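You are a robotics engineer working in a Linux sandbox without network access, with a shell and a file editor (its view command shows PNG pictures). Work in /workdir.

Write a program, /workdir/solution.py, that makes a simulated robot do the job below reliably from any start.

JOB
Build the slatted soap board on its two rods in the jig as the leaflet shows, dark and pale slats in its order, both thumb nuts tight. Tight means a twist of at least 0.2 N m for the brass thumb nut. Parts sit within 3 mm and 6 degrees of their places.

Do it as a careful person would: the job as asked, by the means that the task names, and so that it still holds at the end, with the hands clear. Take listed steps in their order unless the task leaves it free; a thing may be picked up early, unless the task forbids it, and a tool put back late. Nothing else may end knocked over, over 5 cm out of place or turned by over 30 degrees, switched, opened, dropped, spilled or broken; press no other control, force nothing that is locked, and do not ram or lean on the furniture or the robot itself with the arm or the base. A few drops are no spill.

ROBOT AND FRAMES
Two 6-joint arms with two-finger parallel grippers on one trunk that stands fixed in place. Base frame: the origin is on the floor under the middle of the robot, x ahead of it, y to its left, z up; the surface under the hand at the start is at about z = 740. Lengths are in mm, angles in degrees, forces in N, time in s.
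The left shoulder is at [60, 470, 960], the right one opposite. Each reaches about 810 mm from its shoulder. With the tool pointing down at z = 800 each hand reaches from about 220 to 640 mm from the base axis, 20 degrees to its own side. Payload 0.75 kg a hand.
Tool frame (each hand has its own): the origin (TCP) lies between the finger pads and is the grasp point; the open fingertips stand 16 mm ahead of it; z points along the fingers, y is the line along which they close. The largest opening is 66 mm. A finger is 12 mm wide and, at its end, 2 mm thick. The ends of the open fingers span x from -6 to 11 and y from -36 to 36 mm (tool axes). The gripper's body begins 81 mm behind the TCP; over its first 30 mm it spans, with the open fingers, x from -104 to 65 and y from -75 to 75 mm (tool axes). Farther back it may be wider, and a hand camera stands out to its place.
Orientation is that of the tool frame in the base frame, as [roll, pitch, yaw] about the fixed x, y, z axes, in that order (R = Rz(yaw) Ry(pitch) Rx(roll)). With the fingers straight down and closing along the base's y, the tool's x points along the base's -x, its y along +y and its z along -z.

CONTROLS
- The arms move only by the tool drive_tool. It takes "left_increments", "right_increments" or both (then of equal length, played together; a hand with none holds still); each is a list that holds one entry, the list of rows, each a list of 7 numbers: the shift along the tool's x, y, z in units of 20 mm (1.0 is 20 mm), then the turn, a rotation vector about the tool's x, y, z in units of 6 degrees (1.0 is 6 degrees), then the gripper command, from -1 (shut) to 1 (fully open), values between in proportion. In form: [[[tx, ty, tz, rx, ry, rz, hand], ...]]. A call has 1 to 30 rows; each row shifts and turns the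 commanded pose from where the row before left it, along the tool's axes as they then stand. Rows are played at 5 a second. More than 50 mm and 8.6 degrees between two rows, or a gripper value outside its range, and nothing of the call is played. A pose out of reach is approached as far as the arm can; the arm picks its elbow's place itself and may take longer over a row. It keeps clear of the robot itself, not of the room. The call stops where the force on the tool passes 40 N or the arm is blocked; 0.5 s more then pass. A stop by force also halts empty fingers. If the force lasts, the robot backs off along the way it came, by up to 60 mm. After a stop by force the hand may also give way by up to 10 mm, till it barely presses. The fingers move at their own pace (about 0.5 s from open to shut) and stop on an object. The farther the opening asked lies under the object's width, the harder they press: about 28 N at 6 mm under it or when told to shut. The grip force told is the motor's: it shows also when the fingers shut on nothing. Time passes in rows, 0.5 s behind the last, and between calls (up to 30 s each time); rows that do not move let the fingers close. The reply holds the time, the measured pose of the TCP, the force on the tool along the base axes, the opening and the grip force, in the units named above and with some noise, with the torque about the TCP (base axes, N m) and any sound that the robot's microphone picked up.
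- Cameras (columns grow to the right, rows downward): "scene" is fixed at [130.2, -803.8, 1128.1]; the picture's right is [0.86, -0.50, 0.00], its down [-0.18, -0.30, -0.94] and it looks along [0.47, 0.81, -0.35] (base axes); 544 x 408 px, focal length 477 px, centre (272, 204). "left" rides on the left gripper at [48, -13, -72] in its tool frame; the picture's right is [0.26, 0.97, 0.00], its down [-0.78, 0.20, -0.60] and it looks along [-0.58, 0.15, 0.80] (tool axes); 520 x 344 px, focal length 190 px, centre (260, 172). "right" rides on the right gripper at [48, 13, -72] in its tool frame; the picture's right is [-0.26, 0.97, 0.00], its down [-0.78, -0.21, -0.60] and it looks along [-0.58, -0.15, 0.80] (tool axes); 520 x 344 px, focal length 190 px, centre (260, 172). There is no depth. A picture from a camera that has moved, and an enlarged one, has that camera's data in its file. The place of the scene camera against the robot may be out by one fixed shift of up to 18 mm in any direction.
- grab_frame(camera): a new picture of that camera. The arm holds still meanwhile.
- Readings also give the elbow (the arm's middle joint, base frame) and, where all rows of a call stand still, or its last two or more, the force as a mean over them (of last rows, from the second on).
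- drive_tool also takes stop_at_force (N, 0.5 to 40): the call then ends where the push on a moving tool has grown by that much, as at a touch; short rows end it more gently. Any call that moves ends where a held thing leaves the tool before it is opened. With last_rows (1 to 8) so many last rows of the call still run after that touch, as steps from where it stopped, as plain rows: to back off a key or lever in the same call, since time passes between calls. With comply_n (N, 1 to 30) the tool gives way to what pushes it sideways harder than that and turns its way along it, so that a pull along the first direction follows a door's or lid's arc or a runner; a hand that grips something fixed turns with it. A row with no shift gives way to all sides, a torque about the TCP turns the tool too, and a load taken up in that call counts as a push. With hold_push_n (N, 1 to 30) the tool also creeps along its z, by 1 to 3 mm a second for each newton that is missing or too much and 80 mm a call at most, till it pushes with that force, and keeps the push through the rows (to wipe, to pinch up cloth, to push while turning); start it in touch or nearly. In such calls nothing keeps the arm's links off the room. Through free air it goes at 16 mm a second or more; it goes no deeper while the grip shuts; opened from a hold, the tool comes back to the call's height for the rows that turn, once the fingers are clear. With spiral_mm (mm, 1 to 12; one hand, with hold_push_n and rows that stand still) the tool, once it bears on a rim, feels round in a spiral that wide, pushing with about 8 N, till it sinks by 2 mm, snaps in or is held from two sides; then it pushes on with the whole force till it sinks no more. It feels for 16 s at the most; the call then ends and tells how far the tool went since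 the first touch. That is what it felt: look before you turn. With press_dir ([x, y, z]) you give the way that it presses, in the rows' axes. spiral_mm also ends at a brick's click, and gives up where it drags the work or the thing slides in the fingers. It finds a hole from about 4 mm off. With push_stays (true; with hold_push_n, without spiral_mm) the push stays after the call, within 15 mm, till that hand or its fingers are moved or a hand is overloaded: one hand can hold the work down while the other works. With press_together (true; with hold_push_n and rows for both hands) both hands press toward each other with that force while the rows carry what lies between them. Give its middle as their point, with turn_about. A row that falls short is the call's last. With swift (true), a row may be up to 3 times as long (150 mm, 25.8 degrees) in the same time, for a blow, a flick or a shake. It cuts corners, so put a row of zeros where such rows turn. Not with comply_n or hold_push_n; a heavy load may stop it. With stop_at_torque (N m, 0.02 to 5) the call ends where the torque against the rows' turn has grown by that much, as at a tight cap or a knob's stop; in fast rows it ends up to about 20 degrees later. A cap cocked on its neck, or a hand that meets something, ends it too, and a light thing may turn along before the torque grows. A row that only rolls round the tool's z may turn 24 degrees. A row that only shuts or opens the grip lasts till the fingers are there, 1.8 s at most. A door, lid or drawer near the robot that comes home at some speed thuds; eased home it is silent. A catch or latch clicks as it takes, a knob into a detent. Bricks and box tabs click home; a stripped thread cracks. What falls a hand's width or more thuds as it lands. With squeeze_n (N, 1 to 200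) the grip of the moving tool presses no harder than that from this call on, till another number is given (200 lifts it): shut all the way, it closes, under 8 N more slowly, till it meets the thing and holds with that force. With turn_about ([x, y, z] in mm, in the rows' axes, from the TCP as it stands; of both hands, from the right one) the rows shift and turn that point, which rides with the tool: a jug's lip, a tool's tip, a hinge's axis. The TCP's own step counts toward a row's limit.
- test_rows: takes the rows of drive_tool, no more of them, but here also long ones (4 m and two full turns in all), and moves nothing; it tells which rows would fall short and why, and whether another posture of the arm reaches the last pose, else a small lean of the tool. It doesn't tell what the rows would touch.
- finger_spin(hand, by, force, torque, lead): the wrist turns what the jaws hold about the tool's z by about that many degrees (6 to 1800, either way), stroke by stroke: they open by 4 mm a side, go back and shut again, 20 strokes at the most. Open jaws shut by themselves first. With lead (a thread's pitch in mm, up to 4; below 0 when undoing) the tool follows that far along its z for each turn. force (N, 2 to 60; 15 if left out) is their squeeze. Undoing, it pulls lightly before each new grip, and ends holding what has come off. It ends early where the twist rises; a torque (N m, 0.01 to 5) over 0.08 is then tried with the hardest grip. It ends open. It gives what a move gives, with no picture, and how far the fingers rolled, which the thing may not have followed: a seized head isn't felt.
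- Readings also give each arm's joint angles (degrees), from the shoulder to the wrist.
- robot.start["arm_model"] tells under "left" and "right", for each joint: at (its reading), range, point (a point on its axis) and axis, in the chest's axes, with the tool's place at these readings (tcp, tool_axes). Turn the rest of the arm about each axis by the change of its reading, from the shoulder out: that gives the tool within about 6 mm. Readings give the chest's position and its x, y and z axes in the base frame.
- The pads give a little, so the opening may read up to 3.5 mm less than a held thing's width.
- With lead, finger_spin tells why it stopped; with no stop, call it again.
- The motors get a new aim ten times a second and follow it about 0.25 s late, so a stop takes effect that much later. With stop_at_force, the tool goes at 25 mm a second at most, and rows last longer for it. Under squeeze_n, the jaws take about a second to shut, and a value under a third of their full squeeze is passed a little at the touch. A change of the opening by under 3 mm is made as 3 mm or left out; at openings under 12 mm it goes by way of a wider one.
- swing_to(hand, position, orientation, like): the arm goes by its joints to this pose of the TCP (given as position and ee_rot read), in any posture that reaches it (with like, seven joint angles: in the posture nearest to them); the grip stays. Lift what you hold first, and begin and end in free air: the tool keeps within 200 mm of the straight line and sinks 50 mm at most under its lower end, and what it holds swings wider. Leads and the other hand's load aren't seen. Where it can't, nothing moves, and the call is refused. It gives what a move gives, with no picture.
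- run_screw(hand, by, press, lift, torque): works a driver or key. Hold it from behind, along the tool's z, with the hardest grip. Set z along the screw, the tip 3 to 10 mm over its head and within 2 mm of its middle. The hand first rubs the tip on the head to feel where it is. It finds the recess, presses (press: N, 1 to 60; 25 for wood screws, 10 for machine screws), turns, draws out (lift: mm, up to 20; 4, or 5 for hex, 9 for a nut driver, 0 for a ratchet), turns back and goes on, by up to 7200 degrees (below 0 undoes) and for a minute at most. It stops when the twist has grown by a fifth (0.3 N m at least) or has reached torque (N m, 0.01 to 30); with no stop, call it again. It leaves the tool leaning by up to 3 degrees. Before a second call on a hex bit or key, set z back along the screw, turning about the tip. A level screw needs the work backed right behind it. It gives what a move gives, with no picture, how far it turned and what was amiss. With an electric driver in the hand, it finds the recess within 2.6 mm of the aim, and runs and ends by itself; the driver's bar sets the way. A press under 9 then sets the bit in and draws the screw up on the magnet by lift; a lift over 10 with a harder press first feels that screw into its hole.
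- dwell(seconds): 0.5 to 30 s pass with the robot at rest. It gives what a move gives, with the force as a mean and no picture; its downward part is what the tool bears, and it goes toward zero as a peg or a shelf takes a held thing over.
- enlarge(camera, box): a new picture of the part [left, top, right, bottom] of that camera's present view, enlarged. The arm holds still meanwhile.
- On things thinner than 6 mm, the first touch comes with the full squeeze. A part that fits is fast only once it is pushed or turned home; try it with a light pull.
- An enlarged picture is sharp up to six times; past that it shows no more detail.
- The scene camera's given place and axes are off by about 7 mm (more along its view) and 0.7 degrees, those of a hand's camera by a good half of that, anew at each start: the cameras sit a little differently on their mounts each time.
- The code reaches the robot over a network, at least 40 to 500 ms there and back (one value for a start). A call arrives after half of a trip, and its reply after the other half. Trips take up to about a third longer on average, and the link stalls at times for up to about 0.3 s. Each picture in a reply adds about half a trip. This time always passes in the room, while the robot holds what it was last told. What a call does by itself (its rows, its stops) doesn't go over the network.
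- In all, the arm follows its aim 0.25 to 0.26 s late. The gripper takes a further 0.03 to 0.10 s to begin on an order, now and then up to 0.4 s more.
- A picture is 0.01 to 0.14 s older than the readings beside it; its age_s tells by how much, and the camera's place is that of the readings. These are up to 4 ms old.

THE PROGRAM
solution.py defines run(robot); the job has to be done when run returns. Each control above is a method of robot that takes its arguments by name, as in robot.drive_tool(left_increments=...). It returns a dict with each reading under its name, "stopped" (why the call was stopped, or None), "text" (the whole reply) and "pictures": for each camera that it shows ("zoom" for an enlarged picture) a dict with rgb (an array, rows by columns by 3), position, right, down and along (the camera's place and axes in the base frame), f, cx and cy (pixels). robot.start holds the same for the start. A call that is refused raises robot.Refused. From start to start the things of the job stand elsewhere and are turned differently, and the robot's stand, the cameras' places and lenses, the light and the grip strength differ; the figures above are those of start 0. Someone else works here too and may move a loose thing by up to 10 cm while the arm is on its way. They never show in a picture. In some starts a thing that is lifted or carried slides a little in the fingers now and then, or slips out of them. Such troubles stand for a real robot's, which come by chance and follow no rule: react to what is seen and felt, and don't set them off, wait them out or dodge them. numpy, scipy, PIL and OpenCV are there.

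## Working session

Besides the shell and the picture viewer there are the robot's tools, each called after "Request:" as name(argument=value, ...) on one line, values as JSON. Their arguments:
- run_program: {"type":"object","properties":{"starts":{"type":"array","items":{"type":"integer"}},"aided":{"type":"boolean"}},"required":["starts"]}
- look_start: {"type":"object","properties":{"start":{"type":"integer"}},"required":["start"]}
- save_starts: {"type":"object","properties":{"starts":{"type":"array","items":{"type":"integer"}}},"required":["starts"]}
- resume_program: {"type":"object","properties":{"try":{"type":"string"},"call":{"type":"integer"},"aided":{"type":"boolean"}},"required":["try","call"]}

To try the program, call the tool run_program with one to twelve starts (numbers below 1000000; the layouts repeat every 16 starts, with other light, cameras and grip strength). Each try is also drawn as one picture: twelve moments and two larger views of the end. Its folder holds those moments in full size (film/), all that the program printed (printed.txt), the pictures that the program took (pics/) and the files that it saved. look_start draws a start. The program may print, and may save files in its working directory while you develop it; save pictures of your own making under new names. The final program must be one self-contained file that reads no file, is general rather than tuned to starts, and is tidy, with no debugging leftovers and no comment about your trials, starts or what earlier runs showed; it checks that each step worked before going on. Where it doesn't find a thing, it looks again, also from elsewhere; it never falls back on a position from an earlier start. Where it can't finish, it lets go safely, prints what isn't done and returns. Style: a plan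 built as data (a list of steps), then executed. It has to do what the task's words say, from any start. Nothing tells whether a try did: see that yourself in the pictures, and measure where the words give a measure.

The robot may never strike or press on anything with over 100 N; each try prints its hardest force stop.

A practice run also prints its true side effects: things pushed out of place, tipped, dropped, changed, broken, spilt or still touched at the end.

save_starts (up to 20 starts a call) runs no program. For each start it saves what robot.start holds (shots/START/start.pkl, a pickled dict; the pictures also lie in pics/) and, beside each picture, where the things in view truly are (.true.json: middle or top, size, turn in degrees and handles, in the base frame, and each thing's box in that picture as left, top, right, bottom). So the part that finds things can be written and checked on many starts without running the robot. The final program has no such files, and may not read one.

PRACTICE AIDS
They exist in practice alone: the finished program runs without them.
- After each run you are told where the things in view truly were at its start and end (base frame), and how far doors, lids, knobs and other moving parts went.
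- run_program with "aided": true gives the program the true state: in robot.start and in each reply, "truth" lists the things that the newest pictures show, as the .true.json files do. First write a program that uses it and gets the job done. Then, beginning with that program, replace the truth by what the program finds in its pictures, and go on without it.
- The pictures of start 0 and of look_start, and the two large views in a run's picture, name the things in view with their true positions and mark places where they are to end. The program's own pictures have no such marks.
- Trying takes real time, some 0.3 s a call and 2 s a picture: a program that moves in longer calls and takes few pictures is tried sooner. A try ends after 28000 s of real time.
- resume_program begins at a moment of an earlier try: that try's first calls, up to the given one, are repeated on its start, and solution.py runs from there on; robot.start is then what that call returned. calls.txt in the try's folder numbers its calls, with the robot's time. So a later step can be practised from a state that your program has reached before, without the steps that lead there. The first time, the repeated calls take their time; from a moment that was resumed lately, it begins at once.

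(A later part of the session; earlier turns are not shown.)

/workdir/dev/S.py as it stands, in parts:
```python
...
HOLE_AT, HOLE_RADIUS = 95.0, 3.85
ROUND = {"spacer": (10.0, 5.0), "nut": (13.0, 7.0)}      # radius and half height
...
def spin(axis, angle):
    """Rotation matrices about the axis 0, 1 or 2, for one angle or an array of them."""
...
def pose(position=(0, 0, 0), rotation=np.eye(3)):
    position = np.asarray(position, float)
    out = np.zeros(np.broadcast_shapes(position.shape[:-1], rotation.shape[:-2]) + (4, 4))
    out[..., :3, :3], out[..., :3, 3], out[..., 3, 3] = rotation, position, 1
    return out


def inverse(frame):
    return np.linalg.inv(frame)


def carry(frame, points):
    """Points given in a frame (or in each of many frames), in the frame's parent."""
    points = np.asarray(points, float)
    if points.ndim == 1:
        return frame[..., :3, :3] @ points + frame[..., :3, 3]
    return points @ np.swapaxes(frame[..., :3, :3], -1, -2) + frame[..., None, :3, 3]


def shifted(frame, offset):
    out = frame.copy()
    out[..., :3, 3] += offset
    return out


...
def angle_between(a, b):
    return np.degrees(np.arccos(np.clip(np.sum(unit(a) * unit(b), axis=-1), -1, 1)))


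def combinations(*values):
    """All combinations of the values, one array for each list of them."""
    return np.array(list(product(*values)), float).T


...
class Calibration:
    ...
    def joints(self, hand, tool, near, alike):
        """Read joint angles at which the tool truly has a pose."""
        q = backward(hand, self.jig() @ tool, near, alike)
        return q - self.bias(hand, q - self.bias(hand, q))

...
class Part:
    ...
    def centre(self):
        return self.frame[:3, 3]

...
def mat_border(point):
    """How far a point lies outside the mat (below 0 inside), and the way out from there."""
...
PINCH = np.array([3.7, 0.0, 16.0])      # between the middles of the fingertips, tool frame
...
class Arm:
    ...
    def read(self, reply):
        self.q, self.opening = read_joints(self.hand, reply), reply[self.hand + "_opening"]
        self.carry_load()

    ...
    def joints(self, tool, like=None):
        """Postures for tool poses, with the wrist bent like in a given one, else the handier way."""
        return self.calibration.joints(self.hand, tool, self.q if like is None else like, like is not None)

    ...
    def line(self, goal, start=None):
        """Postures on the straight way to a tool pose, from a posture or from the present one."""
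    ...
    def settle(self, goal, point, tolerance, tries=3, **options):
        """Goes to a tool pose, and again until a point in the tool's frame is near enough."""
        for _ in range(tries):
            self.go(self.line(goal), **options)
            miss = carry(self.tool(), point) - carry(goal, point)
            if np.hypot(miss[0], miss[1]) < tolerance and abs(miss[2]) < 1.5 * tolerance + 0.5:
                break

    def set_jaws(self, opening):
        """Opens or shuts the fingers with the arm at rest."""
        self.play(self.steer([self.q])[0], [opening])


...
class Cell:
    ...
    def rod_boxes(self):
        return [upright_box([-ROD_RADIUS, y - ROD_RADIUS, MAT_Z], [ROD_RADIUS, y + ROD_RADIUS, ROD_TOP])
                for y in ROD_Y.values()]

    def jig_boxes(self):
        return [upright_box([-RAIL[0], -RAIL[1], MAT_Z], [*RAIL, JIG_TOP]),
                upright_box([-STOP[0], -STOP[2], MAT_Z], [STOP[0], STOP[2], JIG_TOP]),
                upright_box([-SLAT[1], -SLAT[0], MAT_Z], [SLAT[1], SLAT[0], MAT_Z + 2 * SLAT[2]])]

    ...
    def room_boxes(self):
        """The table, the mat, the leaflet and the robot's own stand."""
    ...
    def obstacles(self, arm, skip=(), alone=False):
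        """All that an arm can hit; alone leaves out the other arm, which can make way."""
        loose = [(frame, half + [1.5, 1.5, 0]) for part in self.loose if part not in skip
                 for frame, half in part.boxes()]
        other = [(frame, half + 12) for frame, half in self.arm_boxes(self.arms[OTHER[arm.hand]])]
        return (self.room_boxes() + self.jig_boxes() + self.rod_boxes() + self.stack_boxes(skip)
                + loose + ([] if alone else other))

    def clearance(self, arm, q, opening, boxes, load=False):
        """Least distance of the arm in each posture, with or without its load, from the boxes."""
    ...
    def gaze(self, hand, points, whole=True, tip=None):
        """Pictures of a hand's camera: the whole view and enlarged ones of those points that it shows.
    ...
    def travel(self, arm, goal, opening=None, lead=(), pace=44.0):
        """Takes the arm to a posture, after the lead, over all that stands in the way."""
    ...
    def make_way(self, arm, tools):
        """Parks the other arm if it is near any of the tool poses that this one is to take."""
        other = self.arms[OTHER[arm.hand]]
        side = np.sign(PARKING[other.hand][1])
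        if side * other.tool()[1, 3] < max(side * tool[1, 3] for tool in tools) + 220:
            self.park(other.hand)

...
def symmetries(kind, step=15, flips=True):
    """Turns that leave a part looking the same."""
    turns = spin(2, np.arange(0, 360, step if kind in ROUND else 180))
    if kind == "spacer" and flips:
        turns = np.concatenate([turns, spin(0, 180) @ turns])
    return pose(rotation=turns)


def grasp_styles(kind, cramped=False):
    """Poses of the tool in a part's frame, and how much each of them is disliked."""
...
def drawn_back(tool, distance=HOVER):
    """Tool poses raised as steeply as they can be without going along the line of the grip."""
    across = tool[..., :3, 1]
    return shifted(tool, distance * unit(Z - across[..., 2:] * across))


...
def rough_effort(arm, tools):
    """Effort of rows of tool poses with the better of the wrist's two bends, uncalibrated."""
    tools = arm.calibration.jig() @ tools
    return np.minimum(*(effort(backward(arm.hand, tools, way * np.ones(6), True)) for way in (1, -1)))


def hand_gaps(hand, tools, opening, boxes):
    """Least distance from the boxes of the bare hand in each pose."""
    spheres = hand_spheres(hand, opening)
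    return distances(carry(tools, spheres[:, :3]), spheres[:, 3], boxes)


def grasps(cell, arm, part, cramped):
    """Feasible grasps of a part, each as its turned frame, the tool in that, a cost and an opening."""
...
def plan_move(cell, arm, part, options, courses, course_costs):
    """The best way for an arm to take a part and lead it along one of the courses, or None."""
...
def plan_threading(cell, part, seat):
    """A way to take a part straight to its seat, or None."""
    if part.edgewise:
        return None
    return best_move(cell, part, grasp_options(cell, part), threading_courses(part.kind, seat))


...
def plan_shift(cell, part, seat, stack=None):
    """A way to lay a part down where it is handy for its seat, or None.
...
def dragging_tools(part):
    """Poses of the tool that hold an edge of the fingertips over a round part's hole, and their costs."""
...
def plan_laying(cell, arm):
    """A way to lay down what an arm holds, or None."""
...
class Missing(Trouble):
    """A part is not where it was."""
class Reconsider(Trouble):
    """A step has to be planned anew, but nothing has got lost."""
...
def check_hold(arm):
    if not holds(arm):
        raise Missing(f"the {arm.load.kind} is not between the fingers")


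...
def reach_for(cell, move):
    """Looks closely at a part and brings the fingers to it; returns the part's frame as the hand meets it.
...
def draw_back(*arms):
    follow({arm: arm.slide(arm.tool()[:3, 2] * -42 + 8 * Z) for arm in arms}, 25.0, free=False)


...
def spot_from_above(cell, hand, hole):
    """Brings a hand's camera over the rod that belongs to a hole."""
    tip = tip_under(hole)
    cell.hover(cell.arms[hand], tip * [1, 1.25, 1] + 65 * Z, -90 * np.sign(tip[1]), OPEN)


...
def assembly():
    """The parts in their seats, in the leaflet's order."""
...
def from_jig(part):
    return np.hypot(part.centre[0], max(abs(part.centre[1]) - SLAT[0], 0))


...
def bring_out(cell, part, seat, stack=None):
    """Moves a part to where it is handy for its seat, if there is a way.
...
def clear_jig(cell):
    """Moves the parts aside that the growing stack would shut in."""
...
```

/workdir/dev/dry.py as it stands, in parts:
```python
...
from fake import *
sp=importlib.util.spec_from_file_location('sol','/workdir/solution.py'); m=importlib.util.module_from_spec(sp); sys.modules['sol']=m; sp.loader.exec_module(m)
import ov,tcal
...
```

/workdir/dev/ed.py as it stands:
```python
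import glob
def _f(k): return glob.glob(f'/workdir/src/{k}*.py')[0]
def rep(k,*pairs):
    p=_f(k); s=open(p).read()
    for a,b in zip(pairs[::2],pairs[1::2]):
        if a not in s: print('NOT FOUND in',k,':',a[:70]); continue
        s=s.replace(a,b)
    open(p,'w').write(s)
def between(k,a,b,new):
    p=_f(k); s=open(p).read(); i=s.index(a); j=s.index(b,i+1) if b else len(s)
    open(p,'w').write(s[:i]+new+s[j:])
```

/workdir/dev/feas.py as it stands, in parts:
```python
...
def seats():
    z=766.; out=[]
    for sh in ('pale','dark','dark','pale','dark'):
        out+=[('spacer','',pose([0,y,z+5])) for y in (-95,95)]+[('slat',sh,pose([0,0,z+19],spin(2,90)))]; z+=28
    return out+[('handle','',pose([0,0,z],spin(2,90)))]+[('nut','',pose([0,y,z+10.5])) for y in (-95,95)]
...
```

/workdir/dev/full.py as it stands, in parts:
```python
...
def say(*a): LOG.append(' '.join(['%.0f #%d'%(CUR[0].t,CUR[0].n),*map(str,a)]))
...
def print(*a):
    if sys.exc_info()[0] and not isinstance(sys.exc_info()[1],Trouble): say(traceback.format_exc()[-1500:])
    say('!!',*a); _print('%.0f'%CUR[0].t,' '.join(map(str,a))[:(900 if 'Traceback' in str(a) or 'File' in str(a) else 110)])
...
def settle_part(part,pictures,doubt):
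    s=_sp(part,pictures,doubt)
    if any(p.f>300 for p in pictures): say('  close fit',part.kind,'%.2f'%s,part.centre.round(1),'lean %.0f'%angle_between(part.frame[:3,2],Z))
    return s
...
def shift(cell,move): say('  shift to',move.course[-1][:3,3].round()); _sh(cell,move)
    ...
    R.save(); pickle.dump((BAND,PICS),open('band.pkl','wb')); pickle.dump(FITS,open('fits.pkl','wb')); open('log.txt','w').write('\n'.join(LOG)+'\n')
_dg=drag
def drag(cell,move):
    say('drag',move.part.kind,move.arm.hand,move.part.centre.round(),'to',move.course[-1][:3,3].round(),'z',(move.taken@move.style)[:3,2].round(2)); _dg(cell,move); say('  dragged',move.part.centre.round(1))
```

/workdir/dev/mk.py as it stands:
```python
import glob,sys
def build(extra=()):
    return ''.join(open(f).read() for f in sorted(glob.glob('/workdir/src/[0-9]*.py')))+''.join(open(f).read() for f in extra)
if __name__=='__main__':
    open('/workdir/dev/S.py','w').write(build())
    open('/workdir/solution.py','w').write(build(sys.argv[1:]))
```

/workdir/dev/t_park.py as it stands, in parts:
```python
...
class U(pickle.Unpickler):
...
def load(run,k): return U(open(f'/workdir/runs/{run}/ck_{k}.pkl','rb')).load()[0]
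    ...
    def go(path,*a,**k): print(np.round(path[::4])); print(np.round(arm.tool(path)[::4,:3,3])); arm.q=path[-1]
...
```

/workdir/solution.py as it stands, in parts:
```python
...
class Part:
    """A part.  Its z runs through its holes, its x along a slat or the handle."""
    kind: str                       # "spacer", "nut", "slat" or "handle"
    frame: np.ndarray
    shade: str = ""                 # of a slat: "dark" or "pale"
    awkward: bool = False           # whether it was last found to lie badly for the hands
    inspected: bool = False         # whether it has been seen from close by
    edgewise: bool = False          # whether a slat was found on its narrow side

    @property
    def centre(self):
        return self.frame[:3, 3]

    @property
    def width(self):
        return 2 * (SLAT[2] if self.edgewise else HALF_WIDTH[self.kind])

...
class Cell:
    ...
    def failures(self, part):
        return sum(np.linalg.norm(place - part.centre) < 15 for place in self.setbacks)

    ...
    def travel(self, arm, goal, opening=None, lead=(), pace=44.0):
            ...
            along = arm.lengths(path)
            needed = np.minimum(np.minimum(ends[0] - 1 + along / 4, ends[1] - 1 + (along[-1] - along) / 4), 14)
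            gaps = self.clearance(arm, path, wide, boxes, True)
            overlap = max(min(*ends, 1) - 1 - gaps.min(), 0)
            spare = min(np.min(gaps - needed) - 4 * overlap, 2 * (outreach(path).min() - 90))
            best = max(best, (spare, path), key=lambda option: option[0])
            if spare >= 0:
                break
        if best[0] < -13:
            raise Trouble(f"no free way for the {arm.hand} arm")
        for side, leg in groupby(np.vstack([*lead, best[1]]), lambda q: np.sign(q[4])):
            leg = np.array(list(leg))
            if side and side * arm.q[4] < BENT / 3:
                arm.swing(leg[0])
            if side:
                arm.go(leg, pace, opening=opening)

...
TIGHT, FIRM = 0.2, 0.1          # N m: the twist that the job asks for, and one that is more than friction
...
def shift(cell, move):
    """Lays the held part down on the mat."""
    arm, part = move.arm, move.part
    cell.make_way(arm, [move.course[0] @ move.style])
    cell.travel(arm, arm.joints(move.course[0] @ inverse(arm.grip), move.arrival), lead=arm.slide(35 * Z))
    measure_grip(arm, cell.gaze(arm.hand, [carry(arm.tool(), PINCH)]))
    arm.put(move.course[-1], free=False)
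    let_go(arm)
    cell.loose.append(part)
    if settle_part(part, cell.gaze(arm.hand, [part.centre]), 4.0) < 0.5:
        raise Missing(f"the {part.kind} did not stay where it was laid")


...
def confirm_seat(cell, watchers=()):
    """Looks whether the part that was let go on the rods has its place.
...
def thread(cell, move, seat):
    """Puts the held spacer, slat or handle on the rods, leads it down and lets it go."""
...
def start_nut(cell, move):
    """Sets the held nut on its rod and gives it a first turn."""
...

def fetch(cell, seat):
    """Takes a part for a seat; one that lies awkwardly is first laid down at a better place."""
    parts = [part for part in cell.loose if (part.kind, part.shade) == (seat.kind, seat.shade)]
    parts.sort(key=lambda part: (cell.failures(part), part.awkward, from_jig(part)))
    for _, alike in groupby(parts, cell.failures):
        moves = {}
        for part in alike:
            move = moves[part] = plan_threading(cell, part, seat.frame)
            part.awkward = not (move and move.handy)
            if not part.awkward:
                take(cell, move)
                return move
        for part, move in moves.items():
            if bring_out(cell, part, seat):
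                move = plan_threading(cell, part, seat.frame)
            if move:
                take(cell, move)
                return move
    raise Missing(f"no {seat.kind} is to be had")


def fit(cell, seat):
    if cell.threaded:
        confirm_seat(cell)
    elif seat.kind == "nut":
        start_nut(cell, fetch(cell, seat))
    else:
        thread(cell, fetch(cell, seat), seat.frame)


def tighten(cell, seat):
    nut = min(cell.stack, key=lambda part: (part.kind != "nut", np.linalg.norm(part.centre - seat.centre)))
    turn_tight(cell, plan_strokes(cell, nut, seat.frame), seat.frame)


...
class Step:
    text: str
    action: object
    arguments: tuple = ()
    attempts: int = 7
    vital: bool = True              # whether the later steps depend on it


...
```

```bash
cd /workdir/dev; cat > e4.py <<'E'
from ed import *
between('70','def dragging_tools(part):','def plan_laying(cell, arm):','')
between('70','ENOUGH = 20 ','FINGER_GAP = {','''CANT = 12.0                     # sideways lean of a hand that has to keep off a rod
''')
between('80','def drag(cell, move):','def spot_from_above(','')
between('70','def grasp_styles(kind, cramped=False):','        along = 4.4','''def grasp_styles(kind, rises=(0, 2.5), outs=(0,)):
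    """Poses of the tool in a part's frame, and how much each of them is disliked.

    A round part may be taken higher up, and farther out than its middle.
    """
    if kind in ROUND:
        tilt, rise, out = combinations(range(-78, 79, 4), rises, outs)
''')
between('70','def grasps(cell, arm, part, cramped):','def plan_move(','''def reachable_grasps(arm, frames, styles, style_costs):
    """Grasps from above that an arm reaches: frames, styles, costs and the tool there and at two heights."""
    tools = frames[:, None] @ styles
    tools = np.stack([tools, drawn_back(tools), drawn_back(tools, 90)], 2)
    costs = rough_effort(arm, tools[:, :, [1, 0, 2]]) + style_costs + 2 * np.abs(tools[:, :, 0, 2, 1])
    k, j = np.nonzero(np.isfinite(costs) & (tools[:, :, 0, 2, 2] < 0))
    return frames[k], styles[j], costs[k, j], tools[k, j]


def grasp_gaps(hand, tools, opening, boxes, beside, above):
    """Which grasps have so much air beside the part and above it, and how much they have there."""
    clear, gaps = np.arange(len(tools)), np.zeros((len(tools), 3))
    for stage, needed in enumerate((beside, above, above)):
        gaps[clear, stage] = hand_gaps(hand, tools[clear, stage], opening, boxes)
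        clear = clear[gaps[clear, stage] > needed]
    return clear, gaps[clear, 0], gaps[clear, 1:].min(1)


def roomy_grasps(cell, arm, part):
    """Feasible grasps of a part, each as its turned frame, the tool in that, a cost and an opening."""
    styles, costs = grasp_styles(part.kind)
    if part.edgewise:
        styles = np.concatenate([pose(rotation=spin(0, roll)) @ shifted(styles, 7 * Z) for roll in (-90, 90)])
        costs = np.tile(costs, 2)
    frames, styles, costs, tools = reachable_grasps(arm, part.frame @ symmetries(part.kind), styles, costs)
    boxes = cell.obstacles(arm, [part], alone=True)
    wide, _, _ = grasp_gaps(arm.hand, tools, part.width + 14, boxes, 0.5, 12)
    rest = np.setdiff1d(np.arange(len(tools)), wide)
    narrow, beside, _ = grasp_gaps(arm.hand, tools[rest], part.width + 8, boxes, 0.5, 4)
    return ([(frames[n], styles[n], costs[n], part.width + 14) for n in wide]
            + [(frames[n], styles[n], costs[n] + 5 - min(gap, 4), part.width + 8)
               for n, gap in zip(rest[narrow], beside)])


def cramped_grasps(cell, arm, part, cant):
    """Finer and tighter grasps of a round part; canted fingers tip it up on its rim as they shut."""
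    lift = part.width / 2 * abs(np.sin(np.radians(cant))) + 0.5 * bool(cant)
    frames, styles, costs, tools = reachable_grasps(
        arm, part.frame @ symmetries(part.kind, 5) @ pose(lift * Z, spin(0, cant)),
        *grasp_styles(part.kind, (0,) if cant else (2.5, 4), (0, 2)))
    table, mat, *boxes = cell.obstacles(arm, [part], alone=True)
    boxes += [table, (shifted(mat[0], -2.5 * bool(cant) * Z), mat[1])]
    clear, beside, above = grasp_gaps(arm.hand, tools, part.width + 8, boxes, -0.5, 2)
    costs = costs[clear] + 2 * bool(cant) + 10 - np.minimum(beside, 4) - np.minimum(above, 10) / 2
    return [(frames[n], styles[n], cost, part.width + 8) for n, cost in zip(clear, costs)]


def grasp_options(cell, part):
    """The grasps of each arm; for a round part that is shut in, cramped ones too."""
    options = {arm: roomy_grasps(cell, arm, part) for arm in cell.arms.values()}
    if part.kind in ROUND and sum(map(len, options.values())) < 20:
        flat = abs(part.frame[2, 2]) > 0.98 and mat_border(part.centre)[0] < 0
        for arm, cant in product(options, (0, -CANT, CANT) if flat else [0]):
            options[arm] += cramped_grasps(cell, arm, part, cant)
    return options


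''')
between('80','def reach_for(cell, move):','def draw_back(','''def nearest_turn(part, frame):
    """Of the frames in which a part looks as it does, the nearest to a given one."""
    frames = part.frame @ symmetries(part.kind, 2)
    return frames[np.linalg.norm((frames - frame)[:, :3, :3], axis=(1, 2)).argmin()]


def take(cell, move):
    """Looks closely at a part and grips it; its place counts as a setback unless that works."""
    arm, part, planned = move.arm, move.part, nearest_turn(move.part, move.taken)
    cell.setbacks.append(part.centre.copy())
    cell.make_way(arm, [move.taken @ move.style, move.course[0] @ move.style])
    cell.travel(arm, move.approach, move.opening)
    marks = [part.centre] if part.kind in ROUND else carry(part.frame, [[-HOLE_AT, 0, 5], [HOLE_AT, 0, 5]])
    pictures, first_look = cell.gaze(arm.hand, marks), not part.inspected
    part.inspected = True
    if settle_part(part, pictures, 2.5) < 0.5:
        raise Missing(f"the {part.kind} is not where it was")
    taken = nearest_turn(part, planned) @ inverse(planned) @ move.taken
    tool = taken @ move.style
    if (angle_between(taken[:3, 2], move.taken[:3, 2]) > 10 or cell.clearance(
            arm, arm.joints(tool[None], arm.q), move.opening, cell.obstacles(arm, [part])).min() < -2.5):
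        if first_look:
            cell.setbacks.pop()
        raise Reconsider(f"the {part.kind} lies otherwise")
    if np.linalg.norm((drawn_back(tool) - arm.tool())[:3, 3]) > 6:
        arm.go(arm.line(drawn_back(tool, 20)))
    arm.settle(tool, PINCH, 1.3, tries=3)
    arm.set_jaws(0.0)
    cell.loose.remove(part)
    middle = carry(inverse(arm.tool()), carry(tool, PINCH))
    arm.load, arm.grip = part, shifted(inverse(arm.tool()) @ taken, -middle[1] * Y)
    check_hold(arm)
    cell.setbacks.pop()


''')
between('90','def bring_out(','def clear_jig(cell):','''def bring_out(cell, part, seat, stack=None):
    """Lays a part down where it is handy for its seat; returns whether there was a way."""
    move = plan_shift(cell, part, seat.frame, stack)
    if move:
        take(cell, move)
        shift(cell, move)
    return bool(move)


''')
E
python3 e4.py; python3 - <<'E'
s=open('/workdir/dev/full.py').read(); i=s.index('_dg=drag'); open('/workdir/dev/full.py','w').write(s[:i])
E
python3 mk.py logrobot.py full.py
cat > t_cj.py <<'E'
from t_park import *
import time
np.set_printoptions(precision=1,suppress=True,linewidth=170)
def d(c,mv):
    if not mv: return None
    T=(mv.taken@mv.style)[None]; h=mv.arm.hand
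    return (h,round(float(mv.cost),1),mv.approach, 'z',T[0,:3,2].round(2).tolist(),'y',T[0,:3,1].round(2).tolist(),mv.course[-1][:3,3],'gaps jig/rod/room',*[m.hand_gaps(h,T,mv.opening,b) for b in (c.jig_boxes(),c.rod_boxes(),c.room_boxes())])
for run in sys.argv[1:]:
    run,k=run.split(':'); c=load(run,int(k)); seats=m.assembly()
    for part in [p for p in c.loose if m.from_jig(p)<150]:
        t=time.time()
        last=max(k for k,s in enumerate(seats) if s.kind==part.kind)
        later=m.copy(c); later.stack=seats[:last]
        mv=m.plan_threading(later,part,seats[last].frame)
        if not mv or (m.from_jig(part)<90 and not mv.handy):
            o=m.grasp_options(c,part); print(run,part.kind,part.centre.round(),{a.hand:len(v) for a,v in o.items()})
            mv=m.plan_shift(c,part,seats[last].frame,later.stack); print('  shift',d(c,mv),'%.1fs'%(time.time()-t))
        elif mv.cost>3: print(run,part.kind,part.centre.round(),'later',d(c,mv))
E
python3 t_cj.py 026_start1019:1 025_start1019:1 026_start1015:1 025_start1016:1 025_start1017:1 026_start0:1 026_start6:1 026_start6:2 | sed 's/array//g'
```

```text
026_start1019 spacer [ 42. -72. 754.] {'left': 14, 'right': 12}
  shift ('left', 10.2, ([-53.7,  61.3,  51.7,  38.4,  28.1, -66.4]), 'z', [0.63, -0.38, -0.68], 'y', [0.33, 0.92, -0.21], ([-85. ,  55. , 756.7]), 'gaps jig/rod/room', ([1.4]), ([3.4]), ([1.5])) 5.3s
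025_start1019 spacer [ 42. -71. 754.] {'left': 13, 'right': 12}
  shift ('left', 10.6, ([-50.5,  60.9,  50.9,  12.3,  27. , -33.5]), 'z', [0.5, -0.47, -0.73], 'y', [0.49, 0.85, -0.21], ([-85. ,  55. , 756.7]), 'gaps jig/rod/room', ([-0.2]), ([10.6]), ([1.])) 5.2s
026_start1015 nut [ 43.  54. 754.] {'left': 0, 'right': 86}
  shift ('right', 6.9, ([  40.5,   51. ,   67.9,   -5. ,   24. , -153.9]), 'z', [0.47, 0.35, -0.81], 'y', [0.33, -0.92, -0.21], ([-135.,  105.,  757.]), 'gaps jig/rod/room', ([1.4]), ([6.2]), ([2.])) 2.9s
026_start1015 spacer [117. -77. 753.] later ('right', 4.6, ([ 24.2,  55.6,  55.4,  11.6,  44.1, 151. ]), 'z', [0.31, 0.31, -0.9], 'y', [0.71, -0.71, 0.0], ([  0.,  95., 885.]), 'gaps jig/rod/room', ([30.]), ([19.7]), ([1.7]))
026_start1015 spacer [ 90.  -3. 754.] {'left': 0, 'right': 79}
  shift ('right', 0.1, ([ 38.6,  53.6,  64.4, 149.4, -30.7,  44.1]), 'z', [0.6, 0.16, -0.79], 'y', [0.26, -0.97, 0.0], ([-135.,  105.,  755.]), 'gaps jig/rod/room', ([13.8]), ([18.5]), ([1.7])) 1.5s
026_start1015 spacer [ 137. -153.  750.] later ('right', 3.8, ([ 24.1,  51.9,  65.1, -22.7,  34.1,  37.7]), 'z', [0.53, -0.0, -0.85], 'y', [-0.0, 1.0, -0.0], ([  0.,  95., 885.]), 'gaps jig/rod/room', ([30.]), ([30.]), ([3.5]))
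025_start1016 spacer [  88. -122.  753.] later ('right', 4.6, ([10.5, 61.2, 50.2, 47.5, 54.4, 96.2]), 'z', [0.23, 0.63, -0.74], 'y', [0.94, -0.34, 0.0], ([  0.,  95., 885.]), 'gaps jig/rod/room', ([24.9]), ([30.]), ([4.]))
025_start1016 spacer [-58. -17. 753.] {'left': 0, 'right': 376}
  shift ('right', 0.4, ([ 46. ,  48.1,  71.8, 147.5, -49.6,  79.9]), 'z', [0.48, -0.13, -0.87], 'y', [-0.26, -0.97, 0.0], ([-160.,   30.,  755.]), 'gaps jig/rod/room', ([18.6]), ([30.]), ([1.6])) 1.0s
025_start1016 spacer [ 71.  23. 753.] {'left': 0, 'right': 137}
  shift ('right', 2.8, ([33.7, 61.5, 49. , -4.5, 28.9,  7.1]), 'z', [0.58, 0.33, -0.74], 'y', [-0.5, 0.87, -0.0], ([-160.,   30.,  755.]), 'gaps jig/rod/room', ([7.5]), ([26.6]), ([1.5])) 2.3s
025_start1017 spacer [ 54.  54. 754.] {'left': 1, 'right': 28}
  shift ('right', 4.6, ([ 48.6,  54.8,  60.1, 160.7, -34. ,  33.8]), 'z', [0.49, 0.29, -0.83], 'y', [0.5, -0.87, -0.0], ([ -85., -145.,  755.]), 'gaps jig/rod/room', ([0.7]), ([5.1]), ([2.])) 3.2s
025_start1017 spacer [137. -80. 749.] later ('right', 4.4, ([ 32.6,  51.3,  67.9, -10.4,  26.4,  33. ]), 'z', [0.52, 0.24, -0.82], 'y', [-0.21, 0.97, 0.15], ([  0.,  95., 885.]), 'gaps jig/rod/room', ([28.9]), ([16.2]), ([1.5]))
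026_start0 spacer [100. -29. 754.] later ('right', 7.8, ([ 26. ,  61.8,  42.3,  19.1,  53.8, -24.3]), 'z', [0.22, 0.42, -0.88], 'y', [-0.63, 0.75, 0.2], ([  0.,  95., 885.]), 'gaps jig/rod/room', ([30.]), ([14.]), ([1.4]))
026_start0 spacer [ 38. -83. 754.] {'left': 0, 'right': 40}
  shift ('right', 8.8, ([29.7, 62.7, 36.7, -0.4, 81.7, 25.5]), 'z', [-0.04, -0.0, -1.0], 'y', [-0.0, 1.0, -0.0], ([-160.,  105.,  755.]), 'gaps jig/rod/room', ([3.2]), ([7.3]), ([2.1])) 6.7s
026_start6 spacer [ 52. -78. 753.] {'left': 0, 'right': 23}
  shift ('right', 8.4, ([ 18.1,  61.2,  52.8,  56. ,  49.1, 110.1]), 'z', [0.18, 0.71, -0.68], 'y', [0.89, -0.41, -0.2], ([-160.,   30.,  755.]), 'gaps jig/rod/room', ([0.1]), ([5.7]), ([0.8])) 3.0s
026_start6 spacer [ 101. -103.  753.] {'left': 0, 'right': 208}
  shift ('right', 1.4, ([ 17.6,  61.8,  51.6,  51.3,  38.3, 108.3]), 'z', [0.36, 0.62, -0.69], 'y', [0.87, -0.5, 0.0], ([-160.,   30.,  755.]), 'gaps jig/rod/room', ([15.]), ([17.4]), ([0.5])) 2.4s
026_start6 spacer [105. -26. 752.] {'left': 0, 'right': 0}
  shift None 1.7s
026_start6 spacer [  80. -184.  751.] later ('right', 3.2, ([ 9.9, 52.6, 70.5, 62.3, 38. , 89.4]), 'z', [0.36, 0.62, -0.69], 'y', [0.87, -0.5, 0.0], ([  0.,  95., 885.]), 'gaps jig/rod/room', ([30.]), ([30.]), ([1.6]))
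```

```bash
cd /workdir/dev; python3 - <<'E'
import pickle
s=pickle.load(open('/workdir/runs/026_start6/start.pkl','rb'))
for j in s['arm_model']['right'] if isinstance(s['arm_model']['right'],list) else s['arm_model']['right'].items(): print(j)
E
grep -h -B3 -A3 "not where it was" ../runs/02[0-6]*/log.txt | grep -E "take|not where|survey" | cut -c1-330 | head -60
```

```text
('at', [19.6, 5.33, 0.0, 97.18, 0.13, 78.36, 19.4])
('range', [[-175.0, 175.0], [-104.0, 70.0], [0.0, 0.0], [2.0, 178.0], [-175.0, 175.0], [-105.0, 126.0], [-175.0, 175.0]])
('point', [[60.0, -470.0, -48.1], [60.0, -470.0, 0.0], [60.0, -470.0, 0.0], [142.1, -440.8, 293.2], [326.0, -375.3, 249.9], [418.0, -342.5, 228.2], [416.4, -342.8, 123.5]])
('axis', [[0.0, 0.0, 1.0], [-0.3355, 0.942, 0.0], [0.0, 0.0, 0.0], [-0.3355, 0.942, 0.0], [0.9197, 0.3275, -0.2166], [-0.335, 0.9422, 0.0022], [-0.0151, -0.003, -0.9999]])
('slides', [False, False, False, False, False, False, False])
('tcp', [415.1, -343.1, 28.5])
('tool_axes', [[-0.9999, -0.0022, 0.0143], [-0.0023, 1.0, -0.003], [-0.0143, -0.003, -0.9999]])
749 #460 !! put a handle on both rods at 906 mm: the handle is not where it was
772 #475 survey [0, 1, 2, 0] [('ha', -134, -121, 748), ('nu', -187, -309, 755), ('nu', -30, -298, 755)]
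772 #475 take handle right [-134. -121.  748.] tilt 32 cost 0.3
554 #383 take spacer right [-197. -320.  750.] tilt 74 cost 10.6
560 #386 !! put a spacer on the left rod at 883 mm: the spacer is not where it was
587 #403 survey [1, 1, 2, 1] [('sld', -30, 401, 757), ('ha', -118, 21, 748), ('nu', -178, -25, 754), ('nu', -181, -247, 755), ('sp', 131, -368, 749)]
587 #403 take spacer right [ 131. -368.  749.] tilt 38 cost 0.3
113 #61 take spacer right [107.  -5. 753.] tilt 38 cost 0.3
122 #66 !! put a spacer on the left rod at 771 mm: the spacer is not where it was
148 #83 survey [5, 1, 2, 8] [('sld', -30, 402, 758), ('slp', -30, 348, 758), ('slp', -30, 293, 757), ('sld', -30, 239, 757), ('sld', -33, 170, 757), ('ha', -120, 0, 748), ('nu', 137, -228, 751), ('nu', -167, -32, 755), ('sp', -172, -224, 753), ('sp', -136, -150, 753), ('sp', -183, -141, 753), ('sp', 93, -201, 753), ('sp', -160, 
148 #83 take spacer right [ 98.  77. 753.] tilt 38 cost 0.3
549 #310 take slat left [-30. 239. 757.] tilt 36 cost 0.3
559 #314 !! put a dark slat on both rods at 841 mm: the slat is not where it was
584 #330 survey [3, 1, 2, 4] [('slp', -30, 347, 758), ('sld', -28, 414, 758), ('sld', -56, 179, 757), ('ha', -89, 4, 748), ('nu', 139, -302, 750), ('nu', 43, 55, 754), ('sp', 46, -304, 753), ('sp', 89, -285, 753), ('sp', 136, -354, 750), ('sp', -203, -87, 750)]
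584 #330 take slat right [-56. 179. 757.] tilt 28 cost 1.0
669 #431 take spacer right [-211. -370.  750.] tilt -50 cost 2.6
685 #436 !! put a spacer on the left rod at 883 mm: the spacer is not where it was
707 #450 survey [1, 1, 2, 1] [('sld', -61, 428, 756), ('ha', -131, 12, 749), ('nu', 36, -312, 755), ('nu', -114, -234, 754), ('sp', 41, -71, 754)]
732 #465 survey [1, 1, 2, 0] [('sld', -61, 428, 756), ('ha', -131, 12, 749), ('nu', 36, -312, 755), ('nu', -114, -234, 754)]
755 #480 survey [1, 1, 2, 2] [('sld', -61, 428, 756), ('ha', -131, 12, 748), ('nu', 36, -312, 755), ('nu', -114, -235, 755), ('sp', 41, -71, 754), ('sp', -215, -369, 745)]
755 #480 take spacer right [-215. -369.  745.] tilt 42 cost 0.3
767 #484 !! put a spacer on the left rod at 883 mm: the spacer is not where it was
792 #500 survey [1, 1, 2, 1] [('sld', -61, 428, 756), ('ha', -131, 11, 749), ('nu', 36, -312, 756), ('nu', -114, -235, 754), ('sp', 42, -71, 754)]
82 #39 take spacer right [ 101. -103.  753.] tilt 42 cost 1.2
96 #44 !! move aside what the stack would shut in: the spacer is not where it was
123 #61 survey [5, 1, 2, 9] [('sld', -30, 402, 758), ('slp', -30, 347, 758), ('slp', -30, 293, 757), ('sld', -30, 239, 757), ('sld', -30, 185, 757), ('ha', -120, 1, 749), ('nu', -182, -269, 754), ('nu', -188, -168, 755), ('sp', 71, -354, 753), ('sp', -74, -198, 753), ('sp', 129, -219, 752), ('sp', -161, 29, 753), ('sp', 105, -26
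```

```bash
cd /workdir/dev; cat > t_time.py <<'E'
import os,re,sys,pickle,numpy as np,time
for run in ('022_start1010','022_start1012','025_start1016','025_start1017','026_start0','026_start6','026_start1019'):
    d='../runs/'+run; L=open(d+'/log.txt').read(); log=pickle.load(open(d+'/log.pkl','rb'))[0]
    cks=[(int(a),int(b)) for a,b in re.findall(r'CK (\d+) call (\d+)',L)]
    out=[]
    for (k,n),(k2,n2) in zip(cks,cks[1:]):
        dt=os.path.getmtime(f'{d}/ck_{k2}.pkl')-os.path.getmtime(f'{d}/ck_{k}.pkl')
        ts=[r.get('time_s') for _,_,r in log[max(n-1,0):n2] if r.get('time_s') is not None]
        pics=sum(nm in('grab_frame','enlarge') for nm,_,_ in log[n:n2])
        if ts: out.append('%d:%.0f/%.0f/%d'%(k,dt,ts[-1]-ts[0],pics))
    print(run,time.strftime('%H:%M',time.gmtime(os.path.getmtime(d+'/ck_0.pkl'))),time.strftime('%H:%M',time.gmtime(os.path.getmtime(d+'/log.pkl'))),' '.join(out))
E
python3 t_time.py; nproc; uptime
```

```text
022_start1010 01:37 02:33 0:153/41/7 1:176/100/21 2:51/35/7 3:85/48/8 4:83/55/14 5:35/20/7 6:103/82/16 7:90/57/14 8:57/37/7 9:76/56/9 10:138/54/14 11:77/29/7 12:65/25/7 13:159/55/14 14:88/37/7 15:109/49/7 16:215/64/14 17:149/52/19 18:78/23/7 19:802/226/4 20:41/24/7 21:552/225/4
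022_start1012 01:37 02:27 0:127/34/7 1:92/27/6 2:49/34/7 3:76/64/16 4:89/48/14 5:44/25/7 6:39/22/7 7:79/47/14 8:36/16/7 9:51/33/7 10:70/42/14 11:47/32/7 12:45/24/8 13:109/43/14 14:182/92/18 15:90/28/7 16:280/75/22 17:116/38/16 18:104/36/7 19:694/186/4 20:110/30/9 21:475/209/4
025_start1016 06:06 07:57 0:570/97/16 1:138/49/12 2:86/24/7 3:115/32/7 4:230/57/14 5:122/43/7 6:135/36/7 7:204/59/14 8:111/30/7 9:135/43/7 10:305/64/18 11:101/26/7 12:115/36/7 13:279/64/14 14:92/24/7 15:176/40/7 16:310/67/14 17:300/68/26 18:205/43/8 19:1213/235/4 20:87/47/7 21:1513/371/4 22:126/51/4
025_start1017 06:06 07:32 0:478/82/16 1:67/14/6 2:72/21/7 3:51/17/7 4:146/45/14 5:86/21/7 6:120/36/7 7:168/41/14 8:102/29/7 9:86/25/7 10:160/43/14 11:69/16/7 12:116/37/7 13:175/38/14 14:100/21/7 15:172/54/13 16:172/39/14 17:119/37/16 18:91/16/7 19:1321/210/4 20:187/54/13 21:954/243/4 22:122/41/4
026_start0 08:48 09:11 0:507/37/7 1:836/119/23
026_start6 08:48 09:05 0:491/36/7 1:518/76/15
026_start1019 08:48 09:12 0:467/34/7 1:923/138/28
2
 09:18:47 up 17:13,  0 users,  load average: 0.21, 0.15, 0.11
```

```bash
cd /workdir/dev; cat > e5.py <<'E'
from ed import *
rep('40','''    inspected: bool = False         # whether it has been seen from close by
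''','''    inspected: bool = False         # whether it has been seen from close by
    out_of_way: bool = False        # whether it is settled that it may lie here while the stack grows
''')
between('90','def clear_jig(cell):','def fetch(','''def clear_jig(cell):
    """Moves the parts aside that the growing stack would shut in."""
    seats = assembly()
    for part in sorted(cell.loose, key=lambda part: (cell.failures(part), from_jig(part))):
        if part.out_of_way or from_jig(part) > 150 or cell.failures(part) > 2:
            continue
        last = max(k for k, seat in enumerate(seats) if seat.kind == part.kind)
        later = copy(cell)
        later.stack = seats[:last]
        move = plan_threading(later, part, seats[last].frame)
        if not move or (from_jig(part) < 90 and not move.handy):
            bring_out(cell, part, seats[last], later.stack)
        part.out_of_way = True


''')
between('90','def fit(cell, seat):','def tighten(','''def fit(cell, seat):
    if cell.threaded:
        confirm_seat(cell)
        return
    clear_jig(cell)
    if seat.kind == "nut":
        start_nut(cell, fetch(cell, seat))
    else:
        thread(cell, fetch(cell, seat), seat.frame)


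''')
rep('90','attempts: int = 7','attempts: int = 8')
rep('80','cell.loose.append(part)\n            raise Reconsider','part.out_of_way = True\n            cell.loose.append(part)\n            raise Reconsider')
E
python3 e5.py; python3 mk.py logrobot.py full.py;  python3 - <<'E'
s=open('/workdir/solution.py').read()
s=s.replace("        if best[0] < -13:\n","        if best[0] < 0: say('  TIGHT WAY %.1f'%best[0], self.clearance(arm,best[1],wide,boxes,True).min().round(1), ends.round(1))\n        if best[0] < -13:\n")
open('/workdir/solution.py','w').write(s)
E
(OMP_NUM_THREADS=1 python3 dry.py 0 1 2 3 4 5 6 7 > /tmp/d0.txt 2>&1 &  OMP_NUM_THREADS=1 python3 dry.py 8 9 10 11 12 13 14 15 > /tmp/d1.txt 2>&1; wait); cat /tmp/d0.txt /tmp/d1.txt | grep -v -E 'taken a twist|strokes' | cut -c1-170
```

```text
981 The soap board is built and both thumb nuts are tight.
start 0 t 980.8000000000349 cpu 16.52499556541443
    41 #21 take spacer right [ 38. -83. 753.] tilt 2 cost 9.6
    57 #29   shift to [-160.  105.  758.]
    981 #610 !! The soap board is built and both thumb nuts are tight.
1065 The soap board is built and both thumb nuts are tight.
start 1 t 1065.0000000000423 cpu 19.29560112953186
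    41 #21 take spacer right [ 40.  -7. 753.] tilt -6 cost 4.0
    56 #28   shift to [-85. 130. 757.]
    572 #327 take spacer right [-47. -38. 753.] tilt 34 cost 0.3
    614 #350 take spacer right [-154.  -13.  753.] tilt -38 cost 1.8
    631 #357   shift to [-85. 130. 757.]
    1065 #647 !! The soap board is built and both thumb nuts are tight.
1060 The soap board is built and both thumb nuts are tight.
start 2 t 1060.4000000000426 cpu 18.42612862586975
    41 #21 take spacer right [ 74. -48. 753.] tilt -18 cost 3.1
    56 #28   shift to [-85. 130. 757.]
    839 #503   shift to [-85.  55. 757.]
    1060 #652 !! The soap board is built and both thumb nuts are tight.
989 The soap board is built and both thumb nuts are tight.
start 3 t 989.1000000000344 cpu 15.376888036727905
    259 #157 take spacer right [ 136. -215.  750.] tilt 50 cost 1.1
    295 #175 take spacer left [-161.  -15.  753.] tilt 22 cost 1.6
    782 #471   shift to [-85.  55. 759.]
    989 #610 !! The soap board is built and both thumb nuts are tight.
1025 The soap board is built and both thumb nuts are tight.
start 4 t 1024.9000000000394 cpu 17.5153591632843
    41 #21 take spacer right [ 41.  23. 753.] tilt -2 cost 4.9
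    56 #28   shift to [ -85. -145.  758.]
    541 #327 take spacer right [ 136. -176.  750.] tilt 62 cost 3.5
    555 #333   shift to [-110.  155.  757.]
    1025 #640 !! The soap board is built and both thumb nuts are tight.
958 The soap board is built and both thumb nuts are tight.
start 5 t 958.2000000000309 cpu 11.783272981643677
    149 #90 take spacer right [ 97. -22. 753.] tilt 42 cost 0.4
    958 #599 !! The soap board is built and both thumb nuts are tight.
1050 The soap board is built and both thumb nuts are tight.
start 6 t 1050.200000000045 cpu 16.719992637634277
    41 #21 take spacer right [ 52. -79. 753.] tilt 46 cost 8.5
    56 #29   shift to [-160.   30.  755.]
    72 #39 take spacer right [ 101. -104.  753.] tilt -54 cost 3.8
    89 #46   shift to [-160.  -20.  757.]
    132 #74 take spacer right [ -74. -197.  753.] tilt 46 cost 2.2
    228 #137 take spacer right [ 128. -219.  753.] tilt 46 cost 1.4
    331 #203 take spacer right [  35. -286.  753.] tilt 46 cost 1.0
    544 #339 take spacer right [ 138. -351.  749.] tilt 58 cost 2.8
    566 #348   shift to [-160.   30.  755.]
    849 #518   shift to [-160.   55.  759.]
    1050 #648 !! The soap board is built and both thumb nuts are tight.
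1065 The soap board is built and both thumb nuts are tight.
start 7 t 1064.800000000045 cpu 18.606974363327026
    41 #21   TIGHT WAY -1.0 9.4 [30.   9.4]
    64 #29   shift to [-135.  105.  757.]
    97 #46   shift to [-135.   55.  755.]
    420 #254 take spacer right [-202.  -87.  749.] tilt 42 cost 0.4
    454 #274 take spacer right [ 135. -354.  750.] tilt 46 cost 0.8
    544 #326 take spacer right [117. -76. 753.] tilt -22 cost 3.1
    564 #334   shift to [-135.   55.  755.]
    605 #359 take spacer right [ 137. -153.  749.] tilt -66 cost 3.6
    614 #364   shift to [-135.   55.  757.]
    1065 #655 !! The soap board is built and both thumb nuts are tight.
1010 The soap board is built and both thumb nuts are tight.
start 8 t 1009.50000000004 cpu 17.679009437561035
    41 #21 take spacer right [-58. -17. 753.] tilt 30 cost 0.4
    48 #26   shift to [-160.  130.  755.]
    57 #34 take spacer right [ 71.  23. 753.] tilt -42 cost 2.7
    72 #41   shift to [-160.   30.  755.]
    113 #67 take spacer right [  88. -122.  753.] tilt 42 cost 0.7
    1010 #618 !! The soap board is built and both thumb nuts are tight.
1052 The soap board is built and both thumb nuts are tight.
start 9 t 1052.4000000000426 cpu 22.51920795440674
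    41 #21 take spacer right [ 54.  53. 753.] tilt -26 cost 5.4
    58 #29   shift to [ -60. -145.  755.]
    558 #327 take spacer right [136. -80. 750.] tilt -66 cost 4.0
    576 #335   shift to [-85. 130. 757.]
    830 #499   shift to [-85.  55. 759.]
    1052 #645 !! The soap board is built and both thumb nuts are tight.
1038 The soap board is built and both thumb nuts are tight.
start 10 t 1037.6000000000424 cpu 19.543609380722046
    40 #21 take spacer left [ 45.   4. 753.] tilt -46 cost 5.1
    58 #28   shift to [-85. 130. 755.]
    308 #179 take spacer left [-85. 130. 753.] tilt 42 cost 0.4
    347 #200 take spacer right [  77. -269.  753.] tilt 42 cost 0.3
    465 #270 take spacer right [-149. -232.  753.] tilt 42 cost 0.3
    580 #338 take spacer right [ 141. -286.  748.] tilt 42 cost 0.5
    841 #494   shift to [-85.   5. 759.]
    1038 #630 !! The soap board is built and both thumb nuts are tight.
1048 The soap board is built and both thumb nuts are tight.
start 11 t 1047.6000000000417 cpu 20.125221967697144
    41 #21 take spacer left [ 42. -71. 753.] tilt -46 cost 10.9
    46 #23   TIGHT WAY -0.2 10.4 [30.  10.4]
    61 #29   shift to [-85.  55. 757.]
    315 #182 take spacer right [-202.  -27.  749.] tilt 54 cost 3.1
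    360 #203 take spacer right [-123. -294.  753.] tilt 42 cost 0.4
    476 #273 take spacer right [-175. -265.  753.] tilt 42 cost 0.3
    602 #345 take spacer right [  42. -357.  753.] tilt 42 cost 0.3
    841 #498   shift to [-110.    5.  759.]
    1048 #637 !! The soap board is built and both thumb nuts are tight.
1024 The soap board is built and both thumb nuts are tight.
start 12 t 1023.500000000038 cpu 15.080978155136108
    392 #230 take spacer right [ 135. -276.  750.] tilt 42 cost 1.1
    507 #298 take spacer right [-43.  -4. 753.] tilt 34 cost 0.3
    549 #321 take spacer right [  49. -183.  753.] tilt 30 cost 1.5
    790 #477   shift to [-110.   55.  759.]
    1024 #627 !! The soap board is built and both thumb nuts are tight.
1037 The soap board is built and both thumb nuts are tight.
start 13 t 1037.3000000000402 cpu 21.413933753967285
    175 #106 take spacer right [-68.  22. 753.] tilt 46 cost 0.6
    217 #129   TIGHT WAY -1.2 -14.1 [-14.1  30. ]
    502 #298 take spacer right [135. -29. 750.] tilt -70 cost 9.8
    520 #306   shift to [-85. 130. 757.]
    564 #334 take spacer right [ 135. -132.  750.] tilt -74 cost 4.6
    574 #339   shift to [-85. 130. 758.]
    822 #501   shift to [-85.  55. 759.]
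    1037 #642 !! The soap board is built and both thumb nuts are tight.
1041 The soap board is built and both thumb nuts are tight.
start 14 t 1040.70000000004 cpu 20.28801703453064
    36 #19 take spacer left [ 89.  54. 753.] tilt -46 cost 2.8
    60 #28   shift to [-135. -145.  755.]
    231 #124 take spacer right [ 114. -173.  753.] tilt 42 cost 0.7
    339 #193 take spacer right [-159. -189.  753.] tilt 42 cost 0.4
    463 #267 take spacer right [-199. -261.  749.] tilt 54 cost 1.9
    583 #337 take spacer right [ 135. -134.  750.] tilt 62 cost 4.7
    600 #345   shift to [-85. 130. 758.]
    840 #504   shift to [-85.   5. 757.]
    1041 #641 !! The soap board is built and both thumb nuts are tight.
1020 The soap board is built and both thumb nuts are tight.
start 15 t 1020.5000000000397 cpu 19.83691430091858
    526 #314 take spacer right [141. -94. 749.] tilt 62 cost 6.8
    544 #322   shift to [-85. 130. 758.]
    814 #490   shift to [-85.  55. 759.]
    1020 #628 !! The soap board is built and both thumb nuts are tight.
```

```bash
cd /workdir/dev; python3 mk.py logrobot.py full.py; cp -r ../src /tmp/src_027; grep -c TIGHT\ WAY ../solution.py; python3 -c "print([n%16 for n in (2011,2007,2013,2015)])"
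```

```text
0
[11, 7, 13, 15]
```

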